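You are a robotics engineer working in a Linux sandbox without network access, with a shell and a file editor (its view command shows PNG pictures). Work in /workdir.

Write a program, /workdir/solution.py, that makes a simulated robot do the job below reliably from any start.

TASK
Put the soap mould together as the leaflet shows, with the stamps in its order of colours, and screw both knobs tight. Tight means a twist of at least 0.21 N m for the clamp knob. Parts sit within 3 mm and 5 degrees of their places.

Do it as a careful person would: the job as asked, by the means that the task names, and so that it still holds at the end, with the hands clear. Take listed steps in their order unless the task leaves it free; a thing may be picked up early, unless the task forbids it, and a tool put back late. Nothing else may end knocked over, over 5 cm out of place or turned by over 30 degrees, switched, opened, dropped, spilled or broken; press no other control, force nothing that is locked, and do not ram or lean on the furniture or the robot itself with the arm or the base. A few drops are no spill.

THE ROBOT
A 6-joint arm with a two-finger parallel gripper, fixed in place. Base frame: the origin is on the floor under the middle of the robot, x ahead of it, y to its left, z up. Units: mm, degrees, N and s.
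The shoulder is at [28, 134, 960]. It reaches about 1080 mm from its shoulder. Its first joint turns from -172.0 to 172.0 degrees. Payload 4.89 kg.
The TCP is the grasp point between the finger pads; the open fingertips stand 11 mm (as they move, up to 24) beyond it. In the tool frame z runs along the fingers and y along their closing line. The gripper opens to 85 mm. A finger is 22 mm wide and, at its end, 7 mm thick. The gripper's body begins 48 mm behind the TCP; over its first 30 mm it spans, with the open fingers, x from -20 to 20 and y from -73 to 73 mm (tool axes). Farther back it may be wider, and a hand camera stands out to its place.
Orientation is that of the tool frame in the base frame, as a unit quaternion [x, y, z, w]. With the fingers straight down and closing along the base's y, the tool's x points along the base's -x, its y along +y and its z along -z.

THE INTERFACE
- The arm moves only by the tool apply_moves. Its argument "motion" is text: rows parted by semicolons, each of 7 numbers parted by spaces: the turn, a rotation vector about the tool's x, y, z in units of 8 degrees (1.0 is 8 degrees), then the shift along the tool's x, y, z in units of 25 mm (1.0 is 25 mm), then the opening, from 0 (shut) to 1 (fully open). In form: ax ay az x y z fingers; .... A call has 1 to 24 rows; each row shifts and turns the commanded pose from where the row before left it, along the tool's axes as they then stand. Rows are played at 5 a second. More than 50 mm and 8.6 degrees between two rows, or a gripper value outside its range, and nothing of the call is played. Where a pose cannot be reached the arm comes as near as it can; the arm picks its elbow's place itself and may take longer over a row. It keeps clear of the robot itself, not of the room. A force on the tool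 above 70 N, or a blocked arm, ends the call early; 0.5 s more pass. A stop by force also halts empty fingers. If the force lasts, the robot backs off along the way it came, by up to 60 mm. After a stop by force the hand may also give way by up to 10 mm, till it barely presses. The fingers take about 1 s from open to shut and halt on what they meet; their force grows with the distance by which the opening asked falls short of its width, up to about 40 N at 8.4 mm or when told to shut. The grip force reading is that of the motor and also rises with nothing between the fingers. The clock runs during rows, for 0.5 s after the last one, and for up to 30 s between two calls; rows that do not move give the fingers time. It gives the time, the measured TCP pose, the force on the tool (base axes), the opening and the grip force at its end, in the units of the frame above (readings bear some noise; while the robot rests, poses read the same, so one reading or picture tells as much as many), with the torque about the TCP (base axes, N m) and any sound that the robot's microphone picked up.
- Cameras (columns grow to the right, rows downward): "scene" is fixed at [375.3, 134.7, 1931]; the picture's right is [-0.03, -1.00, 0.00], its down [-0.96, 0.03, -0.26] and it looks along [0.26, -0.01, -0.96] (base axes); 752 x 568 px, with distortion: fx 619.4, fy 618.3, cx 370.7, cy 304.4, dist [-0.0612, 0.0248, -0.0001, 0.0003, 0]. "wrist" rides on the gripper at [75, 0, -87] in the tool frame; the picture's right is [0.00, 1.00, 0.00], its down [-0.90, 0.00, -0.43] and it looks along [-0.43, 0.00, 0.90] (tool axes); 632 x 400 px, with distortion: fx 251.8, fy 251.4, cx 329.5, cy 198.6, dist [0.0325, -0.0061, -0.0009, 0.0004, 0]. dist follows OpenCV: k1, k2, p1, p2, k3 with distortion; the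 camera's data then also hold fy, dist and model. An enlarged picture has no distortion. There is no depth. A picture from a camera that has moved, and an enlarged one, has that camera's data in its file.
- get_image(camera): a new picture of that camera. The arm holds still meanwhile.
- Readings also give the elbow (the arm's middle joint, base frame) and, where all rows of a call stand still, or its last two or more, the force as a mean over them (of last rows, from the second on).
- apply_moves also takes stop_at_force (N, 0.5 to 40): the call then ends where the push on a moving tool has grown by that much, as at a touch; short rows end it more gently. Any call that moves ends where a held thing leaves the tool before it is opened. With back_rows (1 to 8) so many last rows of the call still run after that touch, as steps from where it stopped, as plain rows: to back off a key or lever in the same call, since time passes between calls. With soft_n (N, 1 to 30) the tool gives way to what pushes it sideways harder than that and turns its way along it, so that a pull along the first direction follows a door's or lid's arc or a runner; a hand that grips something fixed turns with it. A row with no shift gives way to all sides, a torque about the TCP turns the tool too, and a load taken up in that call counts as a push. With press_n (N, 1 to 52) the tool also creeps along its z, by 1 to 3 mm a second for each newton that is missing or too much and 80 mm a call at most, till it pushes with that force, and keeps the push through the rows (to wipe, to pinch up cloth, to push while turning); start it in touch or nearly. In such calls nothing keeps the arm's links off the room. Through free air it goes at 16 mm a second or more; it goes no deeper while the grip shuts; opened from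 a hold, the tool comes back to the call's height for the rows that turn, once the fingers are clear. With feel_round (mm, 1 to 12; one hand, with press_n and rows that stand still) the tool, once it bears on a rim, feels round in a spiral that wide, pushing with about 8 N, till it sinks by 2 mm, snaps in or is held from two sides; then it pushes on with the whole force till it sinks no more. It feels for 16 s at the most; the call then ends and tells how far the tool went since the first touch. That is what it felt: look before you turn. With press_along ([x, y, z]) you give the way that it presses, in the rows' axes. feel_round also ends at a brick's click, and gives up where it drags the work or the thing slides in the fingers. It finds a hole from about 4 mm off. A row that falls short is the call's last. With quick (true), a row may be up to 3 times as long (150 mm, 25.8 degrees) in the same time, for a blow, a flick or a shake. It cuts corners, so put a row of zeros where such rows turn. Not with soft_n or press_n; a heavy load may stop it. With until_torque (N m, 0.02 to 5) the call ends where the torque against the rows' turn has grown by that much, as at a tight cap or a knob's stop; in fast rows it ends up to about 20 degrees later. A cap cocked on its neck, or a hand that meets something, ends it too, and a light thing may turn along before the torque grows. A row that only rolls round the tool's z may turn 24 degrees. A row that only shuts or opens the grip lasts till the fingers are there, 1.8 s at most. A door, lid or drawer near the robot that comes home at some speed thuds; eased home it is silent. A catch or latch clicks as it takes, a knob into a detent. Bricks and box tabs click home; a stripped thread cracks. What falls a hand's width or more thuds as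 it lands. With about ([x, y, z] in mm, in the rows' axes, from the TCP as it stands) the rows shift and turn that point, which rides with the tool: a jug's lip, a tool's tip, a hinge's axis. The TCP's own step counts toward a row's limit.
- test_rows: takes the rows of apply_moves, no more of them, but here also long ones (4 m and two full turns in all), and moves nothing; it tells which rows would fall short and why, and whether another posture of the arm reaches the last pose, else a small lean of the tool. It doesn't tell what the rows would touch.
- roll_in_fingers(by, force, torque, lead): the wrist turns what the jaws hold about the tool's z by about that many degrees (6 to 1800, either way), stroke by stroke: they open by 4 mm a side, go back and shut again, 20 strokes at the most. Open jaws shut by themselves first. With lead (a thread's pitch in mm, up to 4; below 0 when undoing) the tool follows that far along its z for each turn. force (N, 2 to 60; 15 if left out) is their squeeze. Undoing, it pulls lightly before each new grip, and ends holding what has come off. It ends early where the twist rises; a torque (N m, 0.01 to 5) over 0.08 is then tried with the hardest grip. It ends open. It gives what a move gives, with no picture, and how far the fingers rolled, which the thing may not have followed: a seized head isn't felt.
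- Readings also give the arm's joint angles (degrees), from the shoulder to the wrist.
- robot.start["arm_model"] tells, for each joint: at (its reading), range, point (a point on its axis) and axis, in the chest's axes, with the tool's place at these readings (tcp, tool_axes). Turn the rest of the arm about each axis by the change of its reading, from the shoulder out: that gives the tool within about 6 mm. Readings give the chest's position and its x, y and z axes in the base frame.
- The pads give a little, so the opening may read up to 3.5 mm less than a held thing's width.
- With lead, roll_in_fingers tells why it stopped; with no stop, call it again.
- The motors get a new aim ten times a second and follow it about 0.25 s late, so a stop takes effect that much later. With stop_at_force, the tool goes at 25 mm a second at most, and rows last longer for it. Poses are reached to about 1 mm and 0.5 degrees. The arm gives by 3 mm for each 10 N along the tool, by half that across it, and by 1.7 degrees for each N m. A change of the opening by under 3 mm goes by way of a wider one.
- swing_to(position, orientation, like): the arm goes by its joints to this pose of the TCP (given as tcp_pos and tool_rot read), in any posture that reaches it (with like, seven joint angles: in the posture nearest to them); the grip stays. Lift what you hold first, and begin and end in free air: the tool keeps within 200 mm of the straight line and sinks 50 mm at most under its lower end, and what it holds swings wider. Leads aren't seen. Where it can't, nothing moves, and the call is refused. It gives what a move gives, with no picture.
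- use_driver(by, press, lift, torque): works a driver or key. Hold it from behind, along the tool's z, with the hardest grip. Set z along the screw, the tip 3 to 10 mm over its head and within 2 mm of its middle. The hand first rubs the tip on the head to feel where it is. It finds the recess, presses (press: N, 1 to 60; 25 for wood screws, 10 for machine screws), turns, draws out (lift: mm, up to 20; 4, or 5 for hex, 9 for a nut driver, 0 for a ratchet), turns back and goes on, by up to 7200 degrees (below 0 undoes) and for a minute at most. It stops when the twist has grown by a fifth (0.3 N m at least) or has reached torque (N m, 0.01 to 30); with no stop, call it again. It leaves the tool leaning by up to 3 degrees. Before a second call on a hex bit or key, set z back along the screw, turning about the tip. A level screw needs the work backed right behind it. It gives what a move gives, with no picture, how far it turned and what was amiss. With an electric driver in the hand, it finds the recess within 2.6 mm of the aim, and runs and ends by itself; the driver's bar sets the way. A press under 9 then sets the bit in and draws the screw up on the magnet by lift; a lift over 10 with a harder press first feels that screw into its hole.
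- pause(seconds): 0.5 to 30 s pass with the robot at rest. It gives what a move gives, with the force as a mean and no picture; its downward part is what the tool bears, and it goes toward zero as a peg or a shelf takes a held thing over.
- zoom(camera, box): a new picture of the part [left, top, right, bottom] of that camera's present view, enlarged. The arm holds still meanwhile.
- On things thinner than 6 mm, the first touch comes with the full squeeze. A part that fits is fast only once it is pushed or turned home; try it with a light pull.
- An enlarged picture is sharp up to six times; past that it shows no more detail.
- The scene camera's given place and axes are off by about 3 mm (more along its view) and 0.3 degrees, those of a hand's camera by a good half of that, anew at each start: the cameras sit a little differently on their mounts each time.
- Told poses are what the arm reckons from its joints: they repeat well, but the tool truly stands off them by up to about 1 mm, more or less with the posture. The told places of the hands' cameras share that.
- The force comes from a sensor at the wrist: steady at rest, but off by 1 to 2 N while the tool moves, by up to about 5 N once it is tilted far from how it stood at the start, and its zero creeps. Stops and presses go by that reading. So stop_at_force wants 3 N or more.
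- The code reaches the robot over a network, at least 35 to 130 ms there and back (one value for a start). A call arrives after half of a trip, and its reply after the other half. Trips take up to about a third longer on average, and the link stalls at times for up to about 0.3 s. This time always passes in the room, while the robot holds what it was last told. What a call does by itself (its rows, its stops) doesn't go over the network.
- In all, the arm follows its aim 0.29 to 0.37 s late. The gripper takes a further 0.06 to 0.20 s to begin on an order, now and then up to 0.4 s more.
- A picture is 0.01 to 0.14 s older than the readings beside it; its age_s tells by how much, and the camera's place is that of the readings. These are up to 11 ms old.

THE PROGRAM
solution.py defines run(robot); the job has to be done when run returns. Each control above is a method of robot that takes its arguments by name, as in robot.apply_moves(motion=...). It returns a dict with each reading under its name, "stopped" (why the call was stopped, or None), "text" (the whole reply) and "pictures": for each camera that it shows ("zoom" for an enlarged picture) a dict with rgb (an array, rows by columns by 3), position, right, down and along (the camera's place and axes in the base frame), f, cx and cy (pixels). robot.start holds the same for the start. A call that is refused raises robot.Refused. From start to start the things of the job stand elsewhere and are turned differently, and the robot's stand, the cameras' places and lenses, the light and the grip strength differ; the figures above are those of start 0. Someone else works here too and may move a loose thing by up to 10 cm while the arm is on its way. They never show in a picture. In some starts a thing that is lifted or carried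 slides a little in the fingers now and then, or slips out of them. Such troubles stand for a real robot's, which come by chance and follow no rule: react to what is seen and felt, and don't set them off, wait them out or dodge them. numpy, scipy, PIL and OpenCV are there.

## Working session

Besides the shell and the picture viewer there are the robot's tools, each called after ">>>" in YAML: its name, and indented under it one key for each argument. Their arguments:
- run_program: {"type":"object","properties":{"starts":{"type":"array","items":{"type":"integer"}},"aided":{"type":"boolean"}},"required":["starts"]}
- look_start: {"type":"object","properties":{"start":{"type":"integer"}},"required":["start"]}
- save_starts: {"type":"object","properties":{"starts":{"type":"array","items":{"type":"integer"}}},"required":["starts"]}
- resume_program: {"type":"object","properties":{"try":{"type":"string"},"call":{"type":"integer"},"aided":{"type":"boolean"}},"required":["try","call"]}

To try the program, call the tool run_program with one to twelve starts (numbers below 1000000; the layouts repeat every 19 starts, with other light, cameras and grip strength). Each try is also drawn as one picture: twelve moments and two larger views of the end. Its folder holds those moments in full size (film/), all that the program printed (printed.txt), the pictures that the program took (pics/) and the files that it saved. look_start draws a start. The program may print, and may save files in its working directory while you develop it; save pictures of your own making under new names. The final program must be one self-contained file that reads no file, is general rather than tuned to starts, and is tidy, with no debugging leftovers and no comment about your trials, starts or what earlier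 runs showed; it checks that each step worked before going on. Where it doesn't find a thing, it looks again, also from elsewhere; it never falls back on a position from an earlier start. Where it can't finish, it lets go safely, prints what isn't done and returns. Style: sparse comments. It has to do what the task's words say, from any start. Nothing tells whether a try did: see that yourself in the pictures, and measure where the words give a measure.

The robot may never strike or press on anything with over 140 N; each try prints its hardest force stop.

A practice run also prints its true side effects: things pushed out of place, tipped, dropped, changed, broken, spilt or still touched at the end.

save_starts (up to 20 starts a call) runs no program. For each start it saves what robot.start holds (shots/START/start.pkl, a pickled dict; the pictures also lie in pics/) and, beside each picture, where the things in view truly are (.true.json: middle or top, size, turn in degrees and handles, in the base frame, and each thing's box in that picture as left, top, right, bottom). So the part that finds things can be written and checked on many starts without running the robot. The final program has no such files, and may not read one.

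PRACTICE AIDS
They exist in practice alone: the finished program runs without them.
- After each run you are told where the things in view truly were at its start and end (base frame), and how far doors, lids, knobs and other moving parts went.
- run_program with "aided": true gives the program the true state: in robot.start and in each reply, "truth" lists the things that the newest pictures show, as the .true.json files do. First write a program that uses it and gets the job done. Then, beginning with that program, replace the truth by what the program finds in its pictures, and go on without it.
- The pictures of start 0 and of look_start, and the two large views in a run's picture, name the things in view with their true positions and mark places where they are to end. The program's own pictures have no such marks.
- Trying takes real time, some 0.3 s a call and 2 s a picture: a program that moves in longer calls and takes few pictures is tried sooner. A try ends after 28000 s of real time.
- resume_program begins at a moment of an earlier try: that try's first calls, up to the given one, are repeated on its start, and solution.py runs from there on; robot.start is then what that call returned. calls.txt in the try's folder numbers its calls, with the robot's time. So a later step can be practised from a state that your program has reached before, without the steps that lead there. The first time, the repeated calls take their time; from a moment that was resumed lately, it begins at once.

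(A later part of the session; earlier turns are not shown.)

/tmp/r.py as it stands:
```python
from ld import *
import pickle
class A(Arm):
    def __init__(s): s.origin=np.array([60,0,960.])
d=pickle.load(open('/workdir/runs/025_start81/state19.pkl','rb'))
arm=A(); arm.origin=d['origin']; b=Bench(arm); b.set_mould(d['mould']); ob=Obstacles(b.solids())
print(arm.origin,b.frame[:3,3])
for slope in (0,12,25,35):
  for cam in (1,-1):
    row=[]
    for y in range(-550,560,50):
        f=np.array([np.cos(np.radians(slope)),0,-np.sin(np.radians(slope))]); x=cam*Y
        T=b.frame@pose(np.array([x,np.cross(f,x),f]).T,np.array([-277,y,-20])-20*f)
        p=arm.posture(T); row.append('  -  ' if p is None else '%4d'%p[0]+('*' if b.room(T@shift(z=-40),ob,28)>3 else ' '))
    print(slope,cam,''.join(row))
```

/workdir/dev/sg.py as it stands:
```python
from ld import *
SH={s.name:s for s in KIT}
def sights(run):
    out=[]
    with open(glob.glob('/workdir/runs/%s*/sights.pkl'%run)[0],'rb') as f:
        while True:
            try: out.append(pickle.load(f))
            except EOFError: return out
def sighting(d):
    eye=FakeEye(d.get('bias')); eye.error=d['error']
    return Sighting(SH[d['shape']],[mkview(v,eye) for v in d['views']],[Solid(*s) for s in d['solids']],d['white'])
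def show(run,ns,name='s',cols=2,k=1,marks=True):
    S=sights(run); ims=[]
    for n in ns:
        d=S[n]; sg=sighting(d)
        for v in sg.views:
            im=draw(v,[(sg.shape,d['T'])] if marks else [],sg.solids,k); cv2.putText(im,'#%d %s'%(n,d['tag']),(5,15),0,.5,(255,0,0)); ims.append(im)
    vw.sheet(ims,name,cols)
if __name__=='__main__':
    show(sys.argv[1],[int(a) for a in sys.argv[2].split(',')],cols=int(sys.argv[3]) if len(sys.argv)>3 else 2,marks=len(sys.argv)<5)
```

View /workdir/v/o.png

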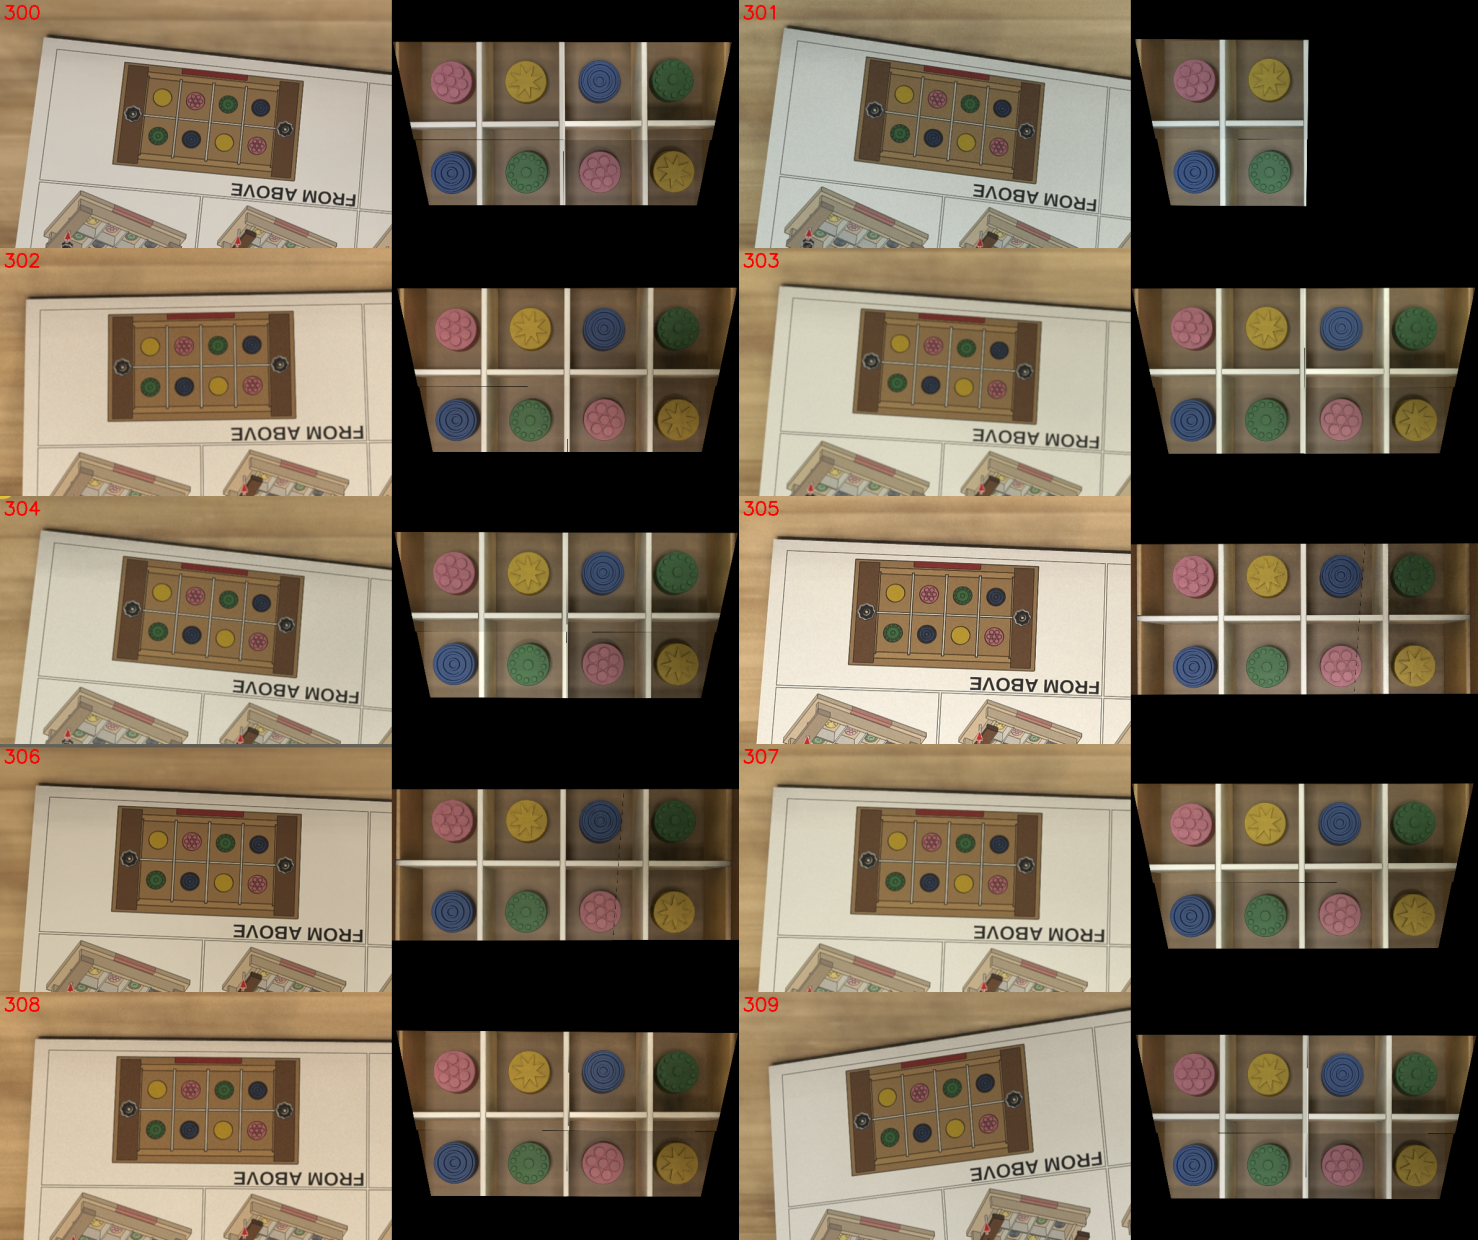

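```bash
cd /workdir && for s in 302 307 300 304 308; do echo == $s; grep -B5 -A7 TROUBLE runs/041_start$s/log.txt | cut -c1-160; done
```

```text
== 302
  81  102.6   advance#4 [-0.1 -0.3  0.2  0.2 -0.6 -0. ] 0.89
  81  102.6 PLACE 1 yellow stamp
  85  108.2   inspect#5 yellow stamp [ -26.1 -233.9  -11.6    0.    -0.2    0. ] [-0.3  0.3  0. ] 0.94
  85  108.2   plan final c0.0 play 14 tool [ -26.2 -233.9    8.3  179.9    0.2  165. ] -> [  37.    30.    25.9  180.     0.  -165. ]
  87  110.8   pick#6 [ 0.6  0.6  0.  -0.  -0.  -0. ] 0.25
  87  110.8 TROUBLE a yellow stamp is not where it was
  92  116.0   inspect#7 yellow stamp [  49.9 -283.9  -11.8    0.1   -0.1    0. ] [-0.3  0.4 -0.3] 0.94
  92  116.0   plan final c0.0 play 14 tool [  49.9 -283.9    8.   179.9    0.1  165. ] -> [  37.    30.    25.9  180.     0.  -165. ]
  94  118.1   pick#8 [ 0.4 -0.1  0.1 -0.  -0.1  0. ] 0.89
 104  132.0   hold#9 [ 0.1 -0.1  0.2  0.  -0.1  0. ] 0.89 w 33.5 
 106  135.9   hold#10 [-0.1  0.   0.1  0.1 -0.1 -0. ] 0.89 w 33.5 
 111  144.4   push True [ 0.4 -0.3  0. ] F [-1.2 -0.3  4.2] w 33.5
 114  148.1   advance#11 [-0.1  0.2  0.1 -0.1 -0.7 -0. ] 0.89
--
 227  315.7   hold#37 [-0.   0.   0.1 -0.1  0.2  0. ] 0.87 w 33.5 
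 232  324.2   push True [ 0.6 -0.2  0.1] F [-1.6 -0.3  4.3] w 33.5
 235  327.7   advance#38 [ 0.   0.3 -0.1  0.1 -0.5 -0. ] 0.89
 235  327.7 PLACE 7 yellow stamp
 239  332.5   inspect#39 yellow stamp [ -21.4 -234.4  -12.     0.     0.     0. ] [ 4.7 -0.6 -0.5] 0.06
 239  332.5 TROUBLE a yellow stamp is not where it was
 255  340.3   stock#40 yellow stamp [-121.3 -210.4  -11.7    0.1    0.     0. ] 0.74
 255  340.3   stock#41 yellow stamp [-121.  -210.3  -11.1    2.3   -3.7   -0. ] 0.75
 255  340.3   stock#42 yellow stamp [-121.  -210.3  -11.1    2.3   -3.7   -0. ] 0.75
 255  340.3   stock#43 yellow stamp [-121.  -210.3  -11.1    2.4   -3.7   -0. ] 0.75
 259  347.4   inspect#44 yellow stamp [-121.2 -210.3  -11.6   -0.1   -0.2    0. ] [-0.2  0.  -0.5] 0.94
 259  347.4   plan final c0.2 play 14 tool [-121.3 -210.3    8.3  179.9    0.1  105. ] -> [ -37.   -90.    25.8  180.     0.  -180. ]
 261  351.0   pick#45 [ 0.  -0.3 -0.  -0.1 -0.  -0. ] 0.89
== 307
 206  291.9   advance#29 [ 0.  -0.1 -0.4 -0.3 -0.3  0. ] 0.89
 206  291.9 PLACE 6 pink stamp
 210  298.8   inspect#30 pink stamp [   6.3 -538.4  -20.5   -0.     0.1    0. ] [0.1 0.5 0.1] 0.90
 210  298.8   plan final c2.1 play 14 tool [   4.3 -537.2    1.4 -180.    14.   150. ] -> [ -39.3  -30.    27.9 -180.    14.  -180. ]
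 212  302.6   pick#31 [-0.1 -0.7  0.  -0.  -0.  -0. ] 0.14
 212  302.6 TROUBLE a pink stamp is not where it was
 217  309.1   inspect#32 pink stamp [  -3.9 -533.4  -21.    -0.    -0.     0. ] [-10.2   5.   -0.6] 0.02
 217  309.1 TROUBLE a pink stamp is not where it was
 233  317.2   stock#33 pink stamp [ -41.6 -514.5  -21.1    0.     0.     0.2] 0.92
 237  323.8   inspect#34 pink stamp [ -41.4 -514.5  -21.1    0.1   -0.     0.2] [ 0.2 -0.   0. ] 0.94
 237  323.8   plan final c0.0 play 14 tool [ -41.4 -514.5   -1.3  179.9   -0.   135.2] -> [ -37.   -30.    25.9 -180.     0.   180. ]
 239  326.4   pick#35 [-0.  -0.1  0.1 -0.1 -0.1 -0. ] 0.89
 249  340.9   hold#36 [-0.3  0.2 -0.1 -0.1 -0.5  0. ] 0.89 w 33.6 
 251  345.8   hold#37 [-0. -0.  0. -0. -0. -0.] 0.87 w 33.6 
 256  354.4   push True [ 0.7  0.3 -0.2] F [-0.8  0.4  5.7] w 33.6
== 300
 346  474.8 PLACE 11 mould end
 350  482.4   inspect#56 mould end [-59.8 259.3   2.2   0.8   0.   -0. ] [ 0.3  0.4 -0.2] 0.97
 350  482.4   plan final c1.2 play 14 tool [-32.7 258.9  30.7 179.2  -0.  180. ] -> [  27.1 -123.    48.4  180.    -0.1  180. ]
 353  486.2   pick#57 [ 0.  -0.2  0.   0.   0.  -0. ] 0.95
 362  497.3      apply_moves {'stopped': 'stopped in row 5: the held thing left the tool; the commanded pose is now the measured one'} F [0.6, -0.5, 0.1] w 0.0 
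 362  499.3 TROUBLE the mould end did not come up
 379  507.1   stock#58 mould end [-59.1 259.1   2.5  -0.1   0.    0. ] 0.97
 379  507.1   stock#59 mould end [   0.5  169.    20.2    0.3   -0.1 -179.9] 0.35
 379  507.1   stock#60 mould end [-94.2 100.3   4.3   2.2   1.4 -89.8] 0.31
 379  507.1   stock#61 mould end [  22.7   80.4   58.9 -179.5    0.8   89.9] 0.33
 383  519.3   inspect#62 mould end [-58.9 259.2   2.3  -0.    0.1   0. ] [ 0.2  0.1 -0.2] 0.97
 383  519.3   plan final c1.2 play 14 tool [ -31.8  259.2   30.7 -180.    -0.1 -180. ] -> [  27.1 -123.    48.4  180.    -0.1  180. ]
 386  523.1   pick#63 [ 0.1 -0.3  0.   0.   0.1 -0. ] 0.95
 397  535.9   hold#64 [-0.  -0.1 -0.3 -0.1 -0.   0.1] 0.94 w 10.1 
 400  540.5   hold#65 [-0.   0.  -0.  -0.1 -0.  -0.1] 0.94 w 10.1 
 404  547.2   hold#66 [-0.2  0.1  2.7  0.  -1.   0. ] 0.94 w 10.1 SLID
 404  547.2 TROUBLE the mould end has slid in the fingers
 409  556.0   hold#67 [-0.3  0.1  2.8  0.1 -1.1 -0. ] 0.94 w 10.1 SLID
 414  562.7      apply_moves {'stopped': "stopped in row 7: the force on the tool changed by as much as was asked; the commanded pose now lies on the row's line
 420  572.7   inspect#68 mould end [ -19.5 -551.1   -6.7   -0.3    0.1   44.7] [-0.5 -0.6  0.1] 0.96
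 420  572.7   plan final c1.6 play 14 tool [  -0.3 -532.    21.7 -179.7   -0.1 -135.3] -> [  27.1 -123.    48.4  180.    -0.1  180. ]
 423  576.6   pick#69 [ 0.3  0.1 -0.  -0.   0.   0.1] 0.94
 434  589.4   hold#70 [-0.2 -0.2  0.1 -0.2  0.3 -0. ] 0.93 w 10.1 
 437  594.1   hold#71 [-0.3  0.1  1.6 -0.  -2.2  0.1] 0.94 w 10.1 SLID
== 304
 440  623.2   inspect#72 short divider [-60.4 341.2   1.8   0.1  -0.2   0. ] [-0.4 -0.1 -0.5] 0.96
 440  623.2   plan final c3.0 play 14 tool [ -44.5  341.1   30.3  179.9    0.2 -180. ] -> [  16.     0.    48.4 -180.    -0.  -180. ]
 443  626.8   pick#73 [-0.  -0.1  0.1 -0.  -0.1 -0. ] 0.92
 453  638.9   hold#74 [-0.1  0.1 -0.2  0.  -0.   0. ] 0.93 w 3.9 
 454  638.9      apply_moves {'stopped': 'stopped in row 7: the held thing left the tool; the commanded pose is now the measured one'} F [-0.4, -0.1, -0.4] w 0.
 454  641.9 TROUBLE the move ended early: stopped in row 7: the held thing left the tool; the commanded pose is now the measured one
 471  650.1   stock#75 short divider [-60.5 341.4   1.7   0.4  -0.2  -0.5] 0.90
 471  650.1   stock#76 short divider [ -67.6  371.7   58.4    2.2    0.1 -180. ] 0.35
 471  650.1   stock#77 short divider [-81.6 337.6  60.    1.5   1.  179.3] 0.08
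 471  650.1   stock#78 short divider [-61.9 334.9  13.6   1.1  -0.1  -0.4] 0.46
 475  662.7   inspect#79 short divider [-60.7 341.4   2.4   0.4  -0.1  -0.4] [-0.2  0.   0.6] 0.93
 475  662.7   plan final c3.0 play 14 tool [-44.8 341.1  30.8 179.6   0.1 179.6] -> [  16.     0.    48.4 -180.    -0.  -180. ]
 478  666.5   pick#80 [-0.2  0.2 -0.1 -0.   0.1 -0. ] 0.90
--
 551  759.2   inspect#99 short divider [-60.4 419.1   2.2   0.2  -0.1   0. ] [-0.5 -0.  -0.3] 0.96
 551  759.2   plan final c3.1 play 14 tool [ -44.4  419.    30.6  179.8    0.1 -180. ] -> [  16.   -60.    48.4 -180.    -0.  -180. ]
 554  763.3   pick#100 [-0.3  0.1  0.  -0.   0.  -0. ] 0.94
 565  777.0   hold#101 [-0.4  0.2 -0.3  0.1 -0.   0. ] 0.93 w 3.9 
 568  782.5   hold#102 [-0.6 -0.1  1.8  0.2 -1.8  0. ] 0.93 w 3.9 SLID
 568  782.5 TROUBLE the short divider has slid in the fingers
 573  790.4   hold#103 [-0.7 -0.1  0.1  0.1 -0.   0. ] 0.92 w 3.9 
 578  797.0      apply_moves {'stopped': "stopped in row 9: the force on the tool changed by as much as was asked; the commanded pose now lies on the row's line
 582  811.1   push False [ 0.6 -0.3  2.2] F [-1.9 -1.2  8.8] w 3.9
 583  811.1      apply_moves {} F [-4.0, -2.0, 18.2] w 3.9 29.5 z 799.2
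 590  822.1   inspect#104 short divider [-60.3 301.7   1.7  -0.   -0.    0. ] [-1.  -0.2 -2.5] 0.96
 590  822.1   plan final c3.0 play 14 tool [ -44.3  301.7   30.1 -180.     0.  -180. ] -> [  16.   -60.    48.4 -180.    -0.  -180. ]
 593  825.3   pick#105 [ 0.1  0.2  0.3  0.  -0.2 -0.1] 0.94
== 308
 113  146.9   inspect#10 blue stamp [-244.3  -50.8  -13.6    0.1  -29.4    0. ] [-0.2  0.3 -0.3] 0.91
 113  146.9   plan final c0.7 play 14 tool [-254.1  -50.8    3.7 -171.7   28.3 -162.7] -> [  37.   -30.    25.9  180.     0.  -165. ]
 115  149.8   pick#11 [ 0.5 -0.   0.1  0.  -0.1  0. ] 0.89
 120  156.6   shut blue stamp [ 0.5 -0.3 -0.1 -0.1  0.2  0.1] F [-1.4 -0.3 -0.2] M [0.02, -0.23, 0.1]
 122  158.5   hold#12 [-0.4 -0.  -0.5 -0.1  0.8 -0. ] 0.89 w 34.0 
 123  162.4 TROUBLE the blue stamp has left the fingers
 124  162.4      apply_moves {'stopped': 'stopped in row 1: the held thing left the tool; the commanded pose is now the measured one'} F [0.1, 0.1, 0.4] w 0.0 3
 141  172.2   stock#13 blue stamp [ 38.8 -31.8  -0.1  -1.8  -1.6   0. ] 0.83
 141  172.2   stock#14 blue stamp [ 38.1 -29.8   6.3   1.8  13.3  -0. ] 0.89
 145  178.9   inspect#15 blue stamp [ 37.2 -29.9   6.7  -0.4  -0.1  -0. ] [-1.  -0.1  0.3] 0.91
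 147  181.4   unseated_stamps#16 [ 0.  -0.1 -0.4  0.1 -0.3  0. ] 0.89
 147  181.4   unseated_stamps#17 [ 0.3  0.5 -0.2  0.2 -0.2  0. ] 0.89
 147  181.4   unseated_stamps#18 [ 0.7  0.  -0.2 -0.2 -0.5 -0. ] 0.89
```

```bash
cd /workdir && cat src/g_plan.py dev/r.py; for s in 232 240; do echo == $s; grep -A16 "DROP knob" runs/040_start$s/log.txt | cut -c1-150; done
```

```text
# ---------------------------------------------------------------- grips and moves

APPROACH, ELBOW_ROOM = 32.0, 50.0
DEPTHS = {SIDE: 18, END: 16, LONG: 16, SHORT: 16, KNOB: 15}
SCOOP_DEPTH, SCOOP_PLAY, OVERHANG = 14.0, 18.0, 14.0
OVERHANG_SPOTS = (480, 450, 520, 560, 380, 300, 220, 140, -480)
ASIDE = {END: 27, LONG: 28, SHORT: 16}  # off the middle, to keep clear of the studs and the crossings


class Grip:
    """hold is the part's pose in the tool's frame; play is how much wider than the part the fingers open.

    A fitting grip may put the part in its place. For a shallow one the fingertips feel their way down to the mat.
    A scooping one reaches under a flat board by its bite and raises it to the slope given as scoop.
    """

    def __init__(self, hold, width, play, cost=0.0, fitting=True, shallow=False, scoop=0, bite=0.0):
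        self.hold, self.width, self.play, self.cost = hold, width, play, cost
        self.fitting, self.shallow, self.scoop, self.bite = fitting, shallow, scoop, bite


def hold_of(shape, closing, entry, offset, depth, pitch=0):
    """The hold with the fingertips this deep on a part; closing and entry are along the part's axes."""
    width, thickness = np.abs([closing, entry]) @ shape.size
    lean = np.radians(pitch)
    tips = offset + 11 * np.cos(lean) * np.clip(pitch / 45, -1, 1), 0, depth - thickness / 2 - 11 * abs(np.sin(lean))
    axes = np.array([np.cross(closing, entry), closing, entry]).T
    return inv(pose(axes, 0) @ shift(*tips) @ turn(Y, pitch) @ shift(z=-tip_length(width)))


@functools.lru_cache(None)
def grips_of(shape):
    aside = ASIDE.get(shape, 0)
    steepest = 0 if shape is KNOB else 30 if shape.disc else 15
    ways = [(Y, sign * Z, DEPTHS.get(shape, 9.5)) for sign in (-1, 1)]
    offsets = [0]
    if not shape.disc:
        ways += [(Z, sign * Y, 11 if shape.thin else min(shape.size[1] - 1.8, 16)) for sign in (-1, 1)]
        ways += [(-closing, entry, depth) for closing, entry, depth in ways]
        offsets = {0} | {sign * (aside + more) for sign in (-1, 1) for more in (0, 18, 36)}
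    grips = []
    for (closing, entry, depth), offset, pitch, share in itertools.product(
            ways, offsets, (0, 14, -14, 28, -28, 37, -37, 45, -45, 53, -53), (1, 0.8) + (0.5,) * (shape is KNOB)):
        width, thickness = np.abs([closing, entry]) @ shape.size
        fitting = bool(entry[2] < 0 and abs(pitch) <= steepest and share > 0.5)
        hold = hold_of(shape, closing, entry, offset, share * (depth + 7 * (abs(pitch) > 20 and thickness > 30)), pitch)
        if shape is BAR and closing[2]:  # the pads close on its plate, between the lips
            width, hold = 12, shift(z=tip_length(12) - tip_length(width)) @ hold @ shift(z=-3.75)
        cost = abs(pitch) / 10 + 6 * (1 - share) + abs(abs(offset) - aside * fitting) / (4 if shape is SHORT else 12)
        cost += (offset > 0) * (2 if shape is SHORT else 0.3)
        for play, dearer in ((14, 0), (7, 2.5)):
            if all((shape.solid.moved(hold).distance(points) - radii).min() > 2
                   for points, radii in hand_balls(round(width + play))[1:]):
                grips.append(Grip(hold, width, play, cost + dearer, fitting))
        if shape.thin and closing[2] and pitch == 0 and share == 1:
            hold = hold_of(shape, closing, entry, offset, thickness)
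            grips.append(Grip(hold, width, 7, cost + 15, fitting=False, shallow=True))
    scoops = ((22, 11), (34, 10), (22, 4.5), (34, 4.5), (46, 4.5), (54, 4.5))
    for closing, offset, (slope, bite) in itertools.product((Y, -Y), range(-60, 61, 20), scoops):
        if shape in BOARDS and abs(offset) < shape.size[0] / 5:
            hold, cost = hold_of(shape, closing, -Z, offset, SCOOP_DEPTH), slope / 2 + abs(offset) / 12 + 8 - bite
            grips.append(Grip(hold, shape.size[1], 14, cost, fitting=False, scoop=slope, bite=bite))
    return sorted(grips, key=lambda grip: grip.cost)


def way_in(shape, T, grip):
    """The fingers' opening, and the tool's poses from where it arrives to where it shuts.

    To scoop, the lower fingertip goes under the board's overhanging edge, raises that, and slides further in.
    """
    if not grip.scoop or upward(T) != 1:
        return grip.width + grip.play, [T @ inv(grip.hold)]
    face, opening = np.sign(T[2, 1]), grip.width + SCOOP_PLAY
    hinge, lip = (shape.size * (0, -face, end) / 2 for end in (-1, 1))
    rising = [T @ about(hinge, turn(X, -face * slope))
              for slope in np.linspace(0, grip.scoop - 90 + angle(T[:3, 2], Z), 8)]
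    under, tool = (rising[-1] @ shift(y=face * more) @ inv(grip.hold) for more in (SCOOP_PLAY / 2, 1.5))
    bite = grip.bite / np.cos(np.radians(grip.scoop))
    tip_only = under @ shift(z=bite - tip_length(opening) + carry(grip.hold, lip)[2])
    arc = [shift(*carry(step, lip) - carry(rising[-1], lip)) @ tip_only for step in rising]
    return opening, [raised(arc[0], -4)] + arc + [under, under, tool]


def tipped(place, seat, x, y, z, roll, pitch):
    """A board's pose at its slot's mouth, shifted and tipped over its leading corner by shares of the full angles."""
    corner = place.shape.size * (0.5, 0.5, -0.5)
    tip = turn(Y, pitch * place.tipping[1]) @ turn(X, -roll * place.tipping[0])
    return seat @ shift(x, y, z + place.mouth) @ about(corner, tip)


class Move:
    """Take the part as it lies at start with this grip, and leave it at end."""

    def __init__(self, cost, start, grip, end, final):
        self.cost, self.start, self.grip, self.end, self.final = cost, start, grip, end, final


class Planner:
    """Finds a way to take a part to its place, putting it down in between where one grip will not do."""

    def __init__(self, bench, part, place, shunned=None):
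        self.bench, self.part, self.shape, self.place, self.shunned = bench, part, part.shape, place, shunned
        self.obstacles = Obstacles(bench.solids(part))
        self.seat = functools.lru_cache(None)(self.best_seat)
        self.skews = (0,)  # leans of the pads against a part that is too far off for a square grip

    def crowding(self, T, grip):
        """The cost of taking or leaving the part at T with this grip."""
        bench, (opening, way) = self.bench, way_in(self.shape, T, grip)
        first, last = way[0], way[-1]
        if first[2, 2] > (-0.5 if len(way) == 1 else 0):
            return np.inf
        if not all(map(bench.arm.reaches, (first, raised(last, 50), first @ shift(z=-50)))):
            return np.inf
        needed = -2 if grip.shallow else 1.2
        if bench.room(first, self.obstacles, opening) < needed or bench.room(last, self.obstacles, grip.width) < needed:
            return np.inf
        least = min(bench.room(first @ shift(z=-back), self.obstacles, opening) for back in (8, 20, APPROACH))
        if least < 1.2:
            return np.inf
        return 0.6 * max(0, 8 - least) + (bench.arm.posture(first)[0] / 130) ** 2 + angle(first[:3, 2], -Z) / 40

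    def best_start(self, T, grip):
        if self.shape.disc and self.shape is not KNOB and abs(T[2, 2]) < 0.99:
            T = T @ turn(Z, bearing(T[2, :2]))
        pads = carry(inv(grip.hold), 12 * Z)
        skews = self.skews if T is self.part.T else (0,)
        twins = [twin for twin in self.shape.twins if abs((T @ twin @ inv(grip.hold))[2, 1]) < 0.6 or grip.scoop]
        starts = [(abs(skew) / 3, T @ twin @ about(pads, turn(X, skew))) for twin in twins for skew in skews]
        found = [(cost + self.crowding(start, grip), start) for cost, start in starts
                 if sum(max(apart(start @ inv(grip.hold), tool)) < 10 for tool in self.part.missed) < 2]
        return min(found + [(np.inf, None)], key=lambda pair: pair[0])

    def best_seat(self, grip):
        place, found = self.place, [(np.inf, None)]
        for twin in self.shape.twins:
            seat = self.bench.mould @ place.T @ twin
            cost = self.crowding(seat, Grip(grip.hold, grip.width, min(grip.play, 10)))
            above = [raised(seat, place.mouth + 40)]
            if place.tipping:
                above.append(tipped(place, seat, -2, -2, -2, 1, 1))
            rooms = (self.bench.room(T @ inv(grip.hold), self.obstacles, grip.width) for T in above)
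            if cost < np.inf and all(room > 1.5 for room in rooms):
                found.append((cost, seat))
        return min(found, key=lambda pair: pair[0])

    def direct(self, T):
        best = Move(np.inf, None, None, None, True)
        for grip in grips_of(self.shape):
            if grip.cost > best.cost - 0.5:
                break
            if grip.fitting:
                cost, start = self.best_start(T, grip)
                if grip.cost + cost < best.cost and grip.cost + cost + self.seat(grip)[0] < best.cost:
                    best = Move(grip.cost + cost + self.seat(grip)[0], start, grip, self.seat(grip)[1], True)
        return best

    def spots(self):
        """Free spots on the mat and the table, the roomiest and handiest first."""
        bench = self.bench
        grid = np.array([(x, y, 0) for x in range(-200, 200, 30) for y in range(-580, 600, 30)], float)
        grid[:, 2] = [floor_at(point) for point in grid]
        points = carry(bench.frame, grid)
        room = np.min([solid.distance(points) for solid in self.obstacles.solids[2:]], axis=0)
        reach = np.linalg.norm((points - bench.arm.origin)[:, :2], axis=1)
        way = np.linalg.norm(points - self.part.T[:3, 3], axis=1)
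        merit = np.minimum(room, 130) - 0.2 * np.abs(reach - 660) - 0.05 * way
        spots = []
        for index in np.argsort(-merit):
            if room[index] > 30 and all(np.linalg.norm(points[index] - old) > 70 for old in spots):
                spots.append(points[index])
        return spots[:30]

    def others(self, rack=True):
        """All obstacles but the table and the mat, with or without the rack."""
        solids = self.obstacles.solids
        return Obstacles(solids[2:] if rack else solids[2:3] + solids[len(self.bench.fixed):])

    def rests(self, stances):
        """Poses with the part at rest in one of these stances. A thin board stands only in the rack."""
        for T in self.rack_rests(stances) if self.shape.thin else self.free_rests(stances):
            if self.shunned is None or self.shape.solid.moved(T).distance(self.shunned).min() > ELBOW_ROOM:
                yield T

    def free_rests(self, stances):
        skin, others = self.shape.solid.skin(12), self.others()
        corners = Solid(np.eye(4), self.shape.size / 2 + 8).skin(400)
        for spot, yaw, stance in itertools.product(self.spots, range(0, 360, 45), stances):
            T = shift(*spot) @ turn(Z, yaw) @ shift(z=np.abs(stance[2, :3]) @ self.shape.size / 2) @ stance
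            around = self.bench.local(carry(T, corners))
            if (len(set(map(floor_at, around))) == 1 and around[:, 0].min() > TABLE_X[0] + 12
                    and others.room(carry(T, skin)) > 15):
                yield T

    def rack_rests(self, stances):
        skin = self.shape.solid.skin(8)
        for stance, (y, slot), yaw in itertools.product(stances, RACK_SLOTS.items(), (0, 180)):
            up = upward(stance)
            for x in RACK_X if up == 0 else [np.mean(RACK_X)]:
                T = self.bench.frame @ shift(x, y, MAT + self.shape.size[up] / 2) @ turn(Z, yaw) @ stance
                if up != 1 and slot < 6 and self.others(rack=False).room(carry(T, skin)) > 8:
                    yield T

    def overhanging(self, y):
        """The pose with a board flat on the table, one long edge standing out over the table's front."""
        _, thickness, width = self.shape.size
        middle = TABLE_X[0] + width / 2 - OVERHANG, y, TABLE + thickness / 2
        return self.bench.table @ shift(*middle) @ turn(Z, -90) @ turn(X, 90)

    def overhanging_rests(self):
        for y, twin in itertools.product(OVERHANG_SPOTS, (np.eye(4), turn(Z, 180))):
            if self.others().room(carry(self.overhanging(y), self.shape.solid.skin(12))) > 15:
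                yield self.overhanging(y) @ twin

    def parking(self, grip):
        """Where to put down a part that is held in this way."""
        stances = [np.eye(4), turn(X, 90), turn(X, -90), turn(X, 180), turn(Y, 90), turn(Y, -90)]
        for rests, stance in itertools.product((self.rests, self.free_rests), stances):
            if (stance @ inv(grip.hold))[2, 2] < -0.5:
                for T in rests([stance]):
                    if self.crowding(T, grip) < np.inf:
                        return T
        raise Trouble("there is nowhere to put the %s down" % self.shape.name)

    def drag(self):
        """Where shut fingertips should bear on a lying part, and how far to draw it into the open; or None."""
        shape, T, up = self.shape, self.part.T, upward(self.part.T)
        if shape.size[up] > shape.size.min():
            return None
        top = carry(T, np.sign(T[2, up]) * shape.size / 2 * np.eye(3)[up]) + tip_length(0) * Z
        skin = carry(raised(T, 3), shape.solid.skin(8))
        others = Obstacles([solid for solid in self.obstacles.solids if solid.top > skin[:, 2].min()])
        least, found = min(self.obstacles.room(skin), 2) - 1, []
        for direction, length in itertools.product(range(0, 360, 30), (10, 30, 60, 100)):
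            steps = np.linspace(0 * X, length * turn(Z, direction)[:3, 0], length // 5 + 1)
            gain = others.room(skin + steps[-1]) - others.room(skin) - length / 20
            if (gain > 4 and self.bench.local(top + steps[-1])[0] > TABLE_X[0] + 40
                    and all(self.obstacles.room(skin + step) > least for step in steps)):
                found.append((gain, steps))
        found.sort(key=lambda pair: -pair[0])
        for (_, steps), heading in itertools.product(found, (180, 135, 225, 90, 270)):
            if all(self.bench.room(downward(top + step, heading), self.obstacles, 0) > 1.5 for step in steps):
                return downward(top, heading), steps[-1]
        return None

    def staged(self, T, stages, choices=8):
        """The best first move of a way that leads through these stages, each a source of resting poses."""
        if not stages:
            return self.direct(T) if self.place else Move(0, None, None, None, True)
        start = functools.lru_cache(None)(lambda grip: self.best_start(T, grip))
        found, dead_ends = [], 0
        for rest in itertools.islice(stages[0](), 96):
            for grip in grips_of(self.shape):
                cost = grip.cost + start(grip)[0] if (rest @ inv(grip.hold))[2, 2] < -0.5 else np.inf
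                if cost < np.inf and self.crowding(rest, grip) < np.inf:
                    cost += self.crowding(rest, grip) + self.staged(rest, stages[1:], 1).cost
                    if cost < np.inf:
                        found.append(Move(cost, start(grip)[1], grip, rest, False))
                    dead_ends += cost == np.inf
                    break
            if len(found) >= choices or dead_ends >= 5 * choices:
                break
        return min(found + [Move(np.inf, None, None, None, False)], key=lambda move: move.cost)

    def next_move(self):
        """None if there is no way. Without a place, the move only takes the part out of the way."""
        T, up = self.part.T, upward(self.part.T)
        upright, on_end, as_it_is = (functools.partial(self.rests, stances) for stances in (
            [np.eye(4)], [turn(Y, 90), turn(Y, -90)], [turn(X, 90 * np.sign(T[2, 1]) if up == 1 else 180)]))
        if max((T @ twin)[2, 2] for twin in self.shape.twins) > 0.6:
            ways = [[], [upright]]
        elif up == 0 or self.shape.disc and up == 1:
            ways = [[upright], [on_end, upright]]
        elif up == 1 and self.shape in BOARDS:
            ways = [[upright], [self.overhanging_rests, upright]] + [[on_end, upright]] * (self.shape is not SIDE)
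        else:
            ways = [[on_end, upright], [as_it_is, on_end, upright]]
        ways = ways if self.place else [ways[-1][:1]]
        for self.skews, stages in [((0,), stages) for stages in ways] + [((-18, -10, 10, 18), ways[-1])]:
            move = self.staged(T, stages)
            if move.cost < np.inf:
                return move
        return None


ROUNDS=14
_kinds={'stamp':8,'mould side':2,'mould end':2,'long divider':1,'short divider':3,'clamp bar':2,'knob':2}
for _k in _rng.choice(list(_kinds),3,replace=False):
    DROPS[str(_k)]=[None]*int(_rng.integers(_kinds[_k]))+[float(_rng.uniform(0.5,0.95))]
print(DROPS)
== 232
 777 1151.1 DROP knob 0.9292218085795386 [-14.3 101.9 100.6  -0.2   0.1  -3.3]
 779 1154.8 TROUBLE dropped on purpose
 796 1163.4   stock#124 knob [ 51.8 -22.4  13.6 -50.3  87.8 -29.8] 0.53
 796 1163.4   stock#125 knob [ 177.5 -122.1   -0.4   87.3   60.3  127.4] 0.60
 796 1163.4   stock#126 knob [ 55.5  29.8  14.8  97.9  80.7 -95.7] 0.60
 796 1163.4   stock#127 knob [ -8.5 254.3   4.1  -0.   -0.   17. ] 0.34
 796 1163.4   stock#128 knob [-11.  257.8 -15.    1.2  -3.5  38.3] 0.38
 796 1163.4   stock#129 knob [-255.7    1.9   45.1   -1.     1.1    3.5] -0.07
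 796 1163.4   stock#130 knob [ -9.4 385.5 -11.2   2.1   0.5  -6. ] 0.32
 796 1163.4   stock#131 knob [-255.3   51.5   45.    -1.4   -1.    29.2] -0.02
 796 1163.4   stock#132 knob [-13.4 369.1   3.8  25.3 -23.2  25.2] 0.45
 796 1163.4   stock#133 knob [ -9.  307.1 -10.7   3.7  -2.5  25.9] 0.30
 796 1163.4   stock#134 knob [ -6.5 338.   -2.6  76.3  89.6 174.4] 0.40
 796 1163.4   stock#135 knob [ 14.8  20.9  46.6 -41.7  32.9 -14.6] 0.48
 796 1163.4   stock#136 knob [  55.5   90.3   16.7 -130.4   82.1   46.1] 0.52
 796 1163.4   stock#137 knob [ -9.9 408.4   4.1  31.9 -14.7  23.7] 0.39
 796 1163.4   stock#138 knob [-30.5  89.   23.9   0.2  -4.8   3.7] 0.48
== 240
 803 1188.0 DROP knob 0.6269199733263069 [-74.7 -16.3 101.    0.2   0.2  -4.6]
 805 1191.9 TROUBLE dropped on purpose
 822 1200.3   stock#129 knob [-270.9   -9.5  -47.7   87.5   72.1  111.1] 0.74
 822 1200.3   stock#130 knob [-11.  258.  -14.9   3.6   0.6  -5. ] 0.36
 822 1200.3   stock#131 knob [ -69.9 -160.9    8.1 -134.6   85.8  -35. ] 0.73
 822 1200.3   stock#132 knob [-110.   257.3  -14.5    0.2    0.    -0.6] 0.34
 822 1200.3   stock#133 knob [ -67.  -172.3   -2.   110.9   90.    52.4] 0.09
 822 1200.3   stock#134 knob [ -16.3  211.3   -6.3 -128.7   83.5  154.5] 0.45
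 822 1200.3   stock#135 knob [-11.2 294.1   2.4  29.1 -13.6  26.7] 0.35
 822 1200.3   stock#136 knob [ 12.7 -35.8  15.3 124.9  89.9 -40. ] 0.60
 822 1200.3   stock#137 knob [-12.  253.6  -2.4   0.6  -0.3  33.5] 0.36
 822 1200.3   stock#138 knob [-10.3 301.9  -7.1   2.7   1.9  18.2] 0.35
 822 1200.3   stock#139 knob [ -63.  -176.6   -3.1   89.4   72.2  -11.1] 0.26
 822 1200.3   stock#140 knob [-103.5  211.7   -6.4    7.3   85.4   92. ] 0.38
 822 1200.3   stock#141 knob [-24.1 326.   14.3   3.1   2.1   5.7] 0.23
 822 1200.3   stock#142 knob [ 36.6 -27.9  27.2  75.3  89.7  19.9] 0.73
 822 1200.3   stock#143 knob [-15.9 208.4  10.7 -92.2  89.9   8.4] 0.44
```

```bash
cd /workdir && cat src/c_arm.py; for s in 232 240; do grep "inspect.*knob" runs/040_start$s/log.txt | tail -4| cut -c1-150; done
```

```text
# ---------------------------------------------------------------- the arm

FULL_OPEN = 85.0
ROLL_LIMIT = 167.0
CAMERA_PITCH = 25.5
CAMERA = shift(75, 0, -87) @ turn(Y, -CAMERA_PITCH) @ turn(Z, 90)


def tip_length(opening):
    """How far the fingertips stand beyond the TCP."""
    return np.sqrt(57.5 ** 2 - (opening / 2 - 5.7) ** 2) - 33


@functools.lru_cache(64)
def finger_solids(opening):
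    tip, inner = tip_length(opening), opening / 2
    solids = [block((-20, 20), (-38, 38), (-100, -54))]
    for s in (-1, 1):
        solids += [block((-11, 11), (s * inner, s * (inner + 7.5)), (tip - 18, tip)),
                   block((-11, 11), (s * inner, s * (inner + 14)), (tip - 37, tip - 18)),
                   block((-16, 16), (s * inner, s * (inner + 32)), (tip - 55, tip - 37)),
                   block((-20, 20), (s * 8, s * max(inner + 33, 54)), (-64, tip - 55)),
                   block((-14, 14), (s * 30, s * 75), (-96, -56))]
    return solids


@functools.lru_cache(None)
def hand_balls(opening):
    """The fingers and the rest of the hand, each as points and radii in the tool's frame."""
    solids = finger_solids(opening)
    fingers = np.vstack([solid.skin(5) for solid in solids if solid.half[0] < 12])
    links = np.vstack([solid.skin(12) for solid in solids if solid.half[0] >= 12])
    balls = np.array([(0, 0, -105, 45), (0, 0, -140, 45), (0, 0, -175, 45), (81, 0, -100, 26), (55, 0, -118, 17),
                      (-48, 0, -95, 24), (-48, 0, -118, 24)], float)
    return (fingers, 0.0), (links, 2.0), (balls[:, :3], balls[:, 3])


class Arm:
    UPPER, FORE, OFFSET, WRIST, TOOL = 425.0, 392.0, 134.0, 100.0, 242.0

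    def __init__(self, robot):
        self.robot = robot
        self.origin = np.add(robot.start["chest position"], robot.start["arm_model"]["point"][0])
        self.opening = FULL_OPEN
        self.read(robot.start)
        self.aim = self.T

    def read(self, reply):
        self.reply = reply
        self.T = pose(Rotation.from_quat(reply["tool_rot"]).as_matrix(), reply["tcp_pos"])
        self.force = np.array(reply.get("mean force", reply["contact_force"]))
        self.width = reply["gripper_width"]
        return reply

    def posture(self, T):
        """The last joint's angle and the links as balls, or None if T is out of reach."""
        z = T[:3, 2]
        wrist = T[:3, 3] - self.TOOL * z
        offset = wrist - self.origin
        if np.hypot(*offset[:2]) < 260:
            return None
        pan = np.arctan2(offset[1], offset[0]) - np.arcsin(self.OFFSET / np.hypot(*offset[:2]))
        ahead, left = np.array([np.cos(pan), np.sin(pan), 0]), np.array([-np.sin(pan), np.cos(pan), 0])
        if abs(z @ left) > 0.9:
            return None
        outward = unit(np.cross(z, left))
        knuckle = wrist - self.WRIST * outward
        span = knuckle - self.OFFSET * left - self.origin
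        length = np.linalg.norm(span)
        if not 190 < length < self.UPPER + self.FORE - 8:
            return None
        lift = np.arctan2(span @ ahead, span[2]) - np.arccos(
            (self.UPPER ** 2 + length ** 2 - self.FORE ** 2) / (2 * self.UPPER * length))
        elbow = self.origin + self.UPPER * (np.sin(lift) * ahead + np.cos(lift) * Z)
        forearm = self.origin + span - elbow
        fold = bearing((forearm[2], forearm @ ahead)) % 360 + bearing((outward @ ahead, outward[2]))
        if fold > 238 - 45 * max(0, z @ left):  # the wrist would meet its stop or the stand
            return None
        roll = bearing((-outward @ T[:3, 0], z @ np.cross(-outward, T[:3, 0])))
        links = [(wrist + 60 * z, wrist - 30 * z, 3, 48), (wrist, knuckle - 30 * outward, 3, 48),
                 (knuckle, self.origin + span - 30 * left, 4, 50), (self.origin + span, elbow, 8, 48),
                 (elbow - 20 * left, elbow + 160 * left, 3, 68)]
        return (roll, np.vstack([np.linspace(a, b, n) for a, b, n, _ in links]),
                np.concatenate([[r] * n for _, _, n, r in links]))

    def reaches(self, T):
        found = self.posture(T)
        return found is not None and abs(found[0]) < ROLL_LIMIT

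    def between(self, A, B, stride=45.0, sweep=8.0):
        """Poses from A to B in a straight line, the wrist rolling the way that its joint allows."""
        tilt = swing(A[:3, 2], B[:3, 2])
        lean = gap(np.eye(4), tilt)[3:]
        roll = gap(pose((tilt @ A)[:3, :3], 0), pose(B[:3, :3], 0))[5]
        ends = self.posture(A), self.posture(B)
        if None not in ends:
            travel = ends[1][0] - ends[0][0]
            pan = bearing(B[:3, 3] - self.origin) - bearing(A[:3, 3] - self.origin)
            roll += 360 * round((travel - pan - roll) / 360)
        count = max(np.linalg.norm(B[:3, 3] - A[:3, 3]) / stride, (abs(roll) + np.linalg.norm(lean)) / sweep, 1)
        return [pose((turn(lean, s) @ A @ turn(Z, s * roll))[:3, :3], A[:3, 3] + s * (B[:3, 3] - A[:3, 3]))
                for s in np.linspace(0, 1, int(np.ceil(count)) + 1)[1:]]

    def play(self, poses, **options):
        """Moves through the poses, one row each. True if nothing ended the move early."""
        for first in range(0, len(poses), 24):
            rows = []
            for T in poses[first:first + 24]:
                step = gap(self.aim, T)
                rows.append(" ".join("%.5f" % v for v in (*step[3:] / 8, *step[:3] / 25, self.opening / FULL_OPEN)))
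                self.aim = T
            reply = self.read(self.robot.apply_moves(motion="; ".join(rows), **options))
            if reply["stopped"] or "out of reach" in reply["text"]:
                self.aim = self.T
                return False
        return True

    def move(self, *stops, stride=45.0, rest=0, **options):
        poses, last = [], self.aim
        for T in stops:
            if max(apart(last, T)) > 0.01:
                poses += poses[-1:] + self.between(last, T, stride)
            last = T
        return self.play((poses or [last]) + [last] * rest, **options)

    def travel(self, *stops, rest=0):
        """A move through free air; the reckoned aim is trimmed by the readings before and after it."""
        self.aim = self.aim @ twist(0.7 * gap(self.aim, self.T))
        return self.move(*stops, rest=rest)

    def settle(self, T, within=0.25):
        """Brings the tool as near to T as it will come. Each try starts higher, as small steps are ignored."""
        self.travel(T, rest=1)
        for _ in range(3):
            error = gap(self.T, T)
            if np.hypot(*error[:2]) < within and abs(error[2]) < 1 and np.abs(error[3:]).max() < 0.2:
                break
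            self.aim = self.T
            self.play([raised(T, 3), raised(T, 1.5), T, T])

    def set_fingers(self, opening):
        self.opening = float(np.clip(opening, 0, FULL_OPEN))
        self.play([self.aim])

    def still(self):
        """The force at rest."""
        self.play([self.aim] * 2)
        return self.force


1349 2135.4   inspect#456 knob [-105.9  419.9  -10.2   -3.3    4.3   30.1] [ 8.3 -4.  -3.9] 0.30
1369 2179.7   inspect#474 knob [ -58.9  158.7    1.2 -170.5   82.6  -80.6] [-2.9 -6.8 -7.8] 0.71
1382 2197.9   inspect#475 knob [-53.6 165.    6.   70.   49.8 -12.8] [-5.5 -5.4  5.6] 0.68
1387 2208.9   inspect#476 knob [ -43.2  157.3   -2.1  109.4   74.5 -160.5] [13.9  1.8  6.2] 0.68
 790 1165.9   inspect#126 knob [-209.1 -207.1   -8.6    0.1   -0.1   35.4] [ 0.2 -0.1  0.1] 0.88
 856 1279.5   inspect#163 knob [-156.9 -505.7  -17.2    0.1    0.1  -17. ] [0.  0.3 0.8] 0.88
 927 1410.9   inspect#202 knob [-113.3  418.3   -7.8    1.    -6.5   -0.9] [5.7 0.5 0.7] 0.22
 977 1507.8   inspect#239 knob [-115.9  420.4   -2.9  -61.5   89.9   30.3] [0.1 0.1 1.9] 0.30
```

```bash
cd /workdir && ./py dev/sg.py 040_start232 124 4 nomarks; cp v/s.png v/s1.png; ./py dev/sg.py 040_start240 129 4 nomarks; ls runs/040_start232 runs/040_start240 | grep -E "state1[789]"; grep PLACE runs/040_start232/log.txt | tail -1;  grep PLACE runs/040_start240/log.txt | tail -2; grep -n "DROP knob" runs/040_start240/log.txt; grep -n "PLACE 1[89]" runs/040_start240/log.txt
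```

```text
state17.pkl
state18.pkl
state19.pkl
state17.pkl
state18.pkl
state19.pkl
 920 1411.6 PLACE 19 knob
 786 1161.4 PLACE 18 knob
 878 1322.4 PLACE 19 knob
225: 803 1188.0 DROP knob 0.6269199733263069 [-74.7 -16.3 101.    0.2   0.2  -4.6]
220: 786 1161.4 PLACE 18 knob
268: 878 1322.4 PLACE 19 knob
```

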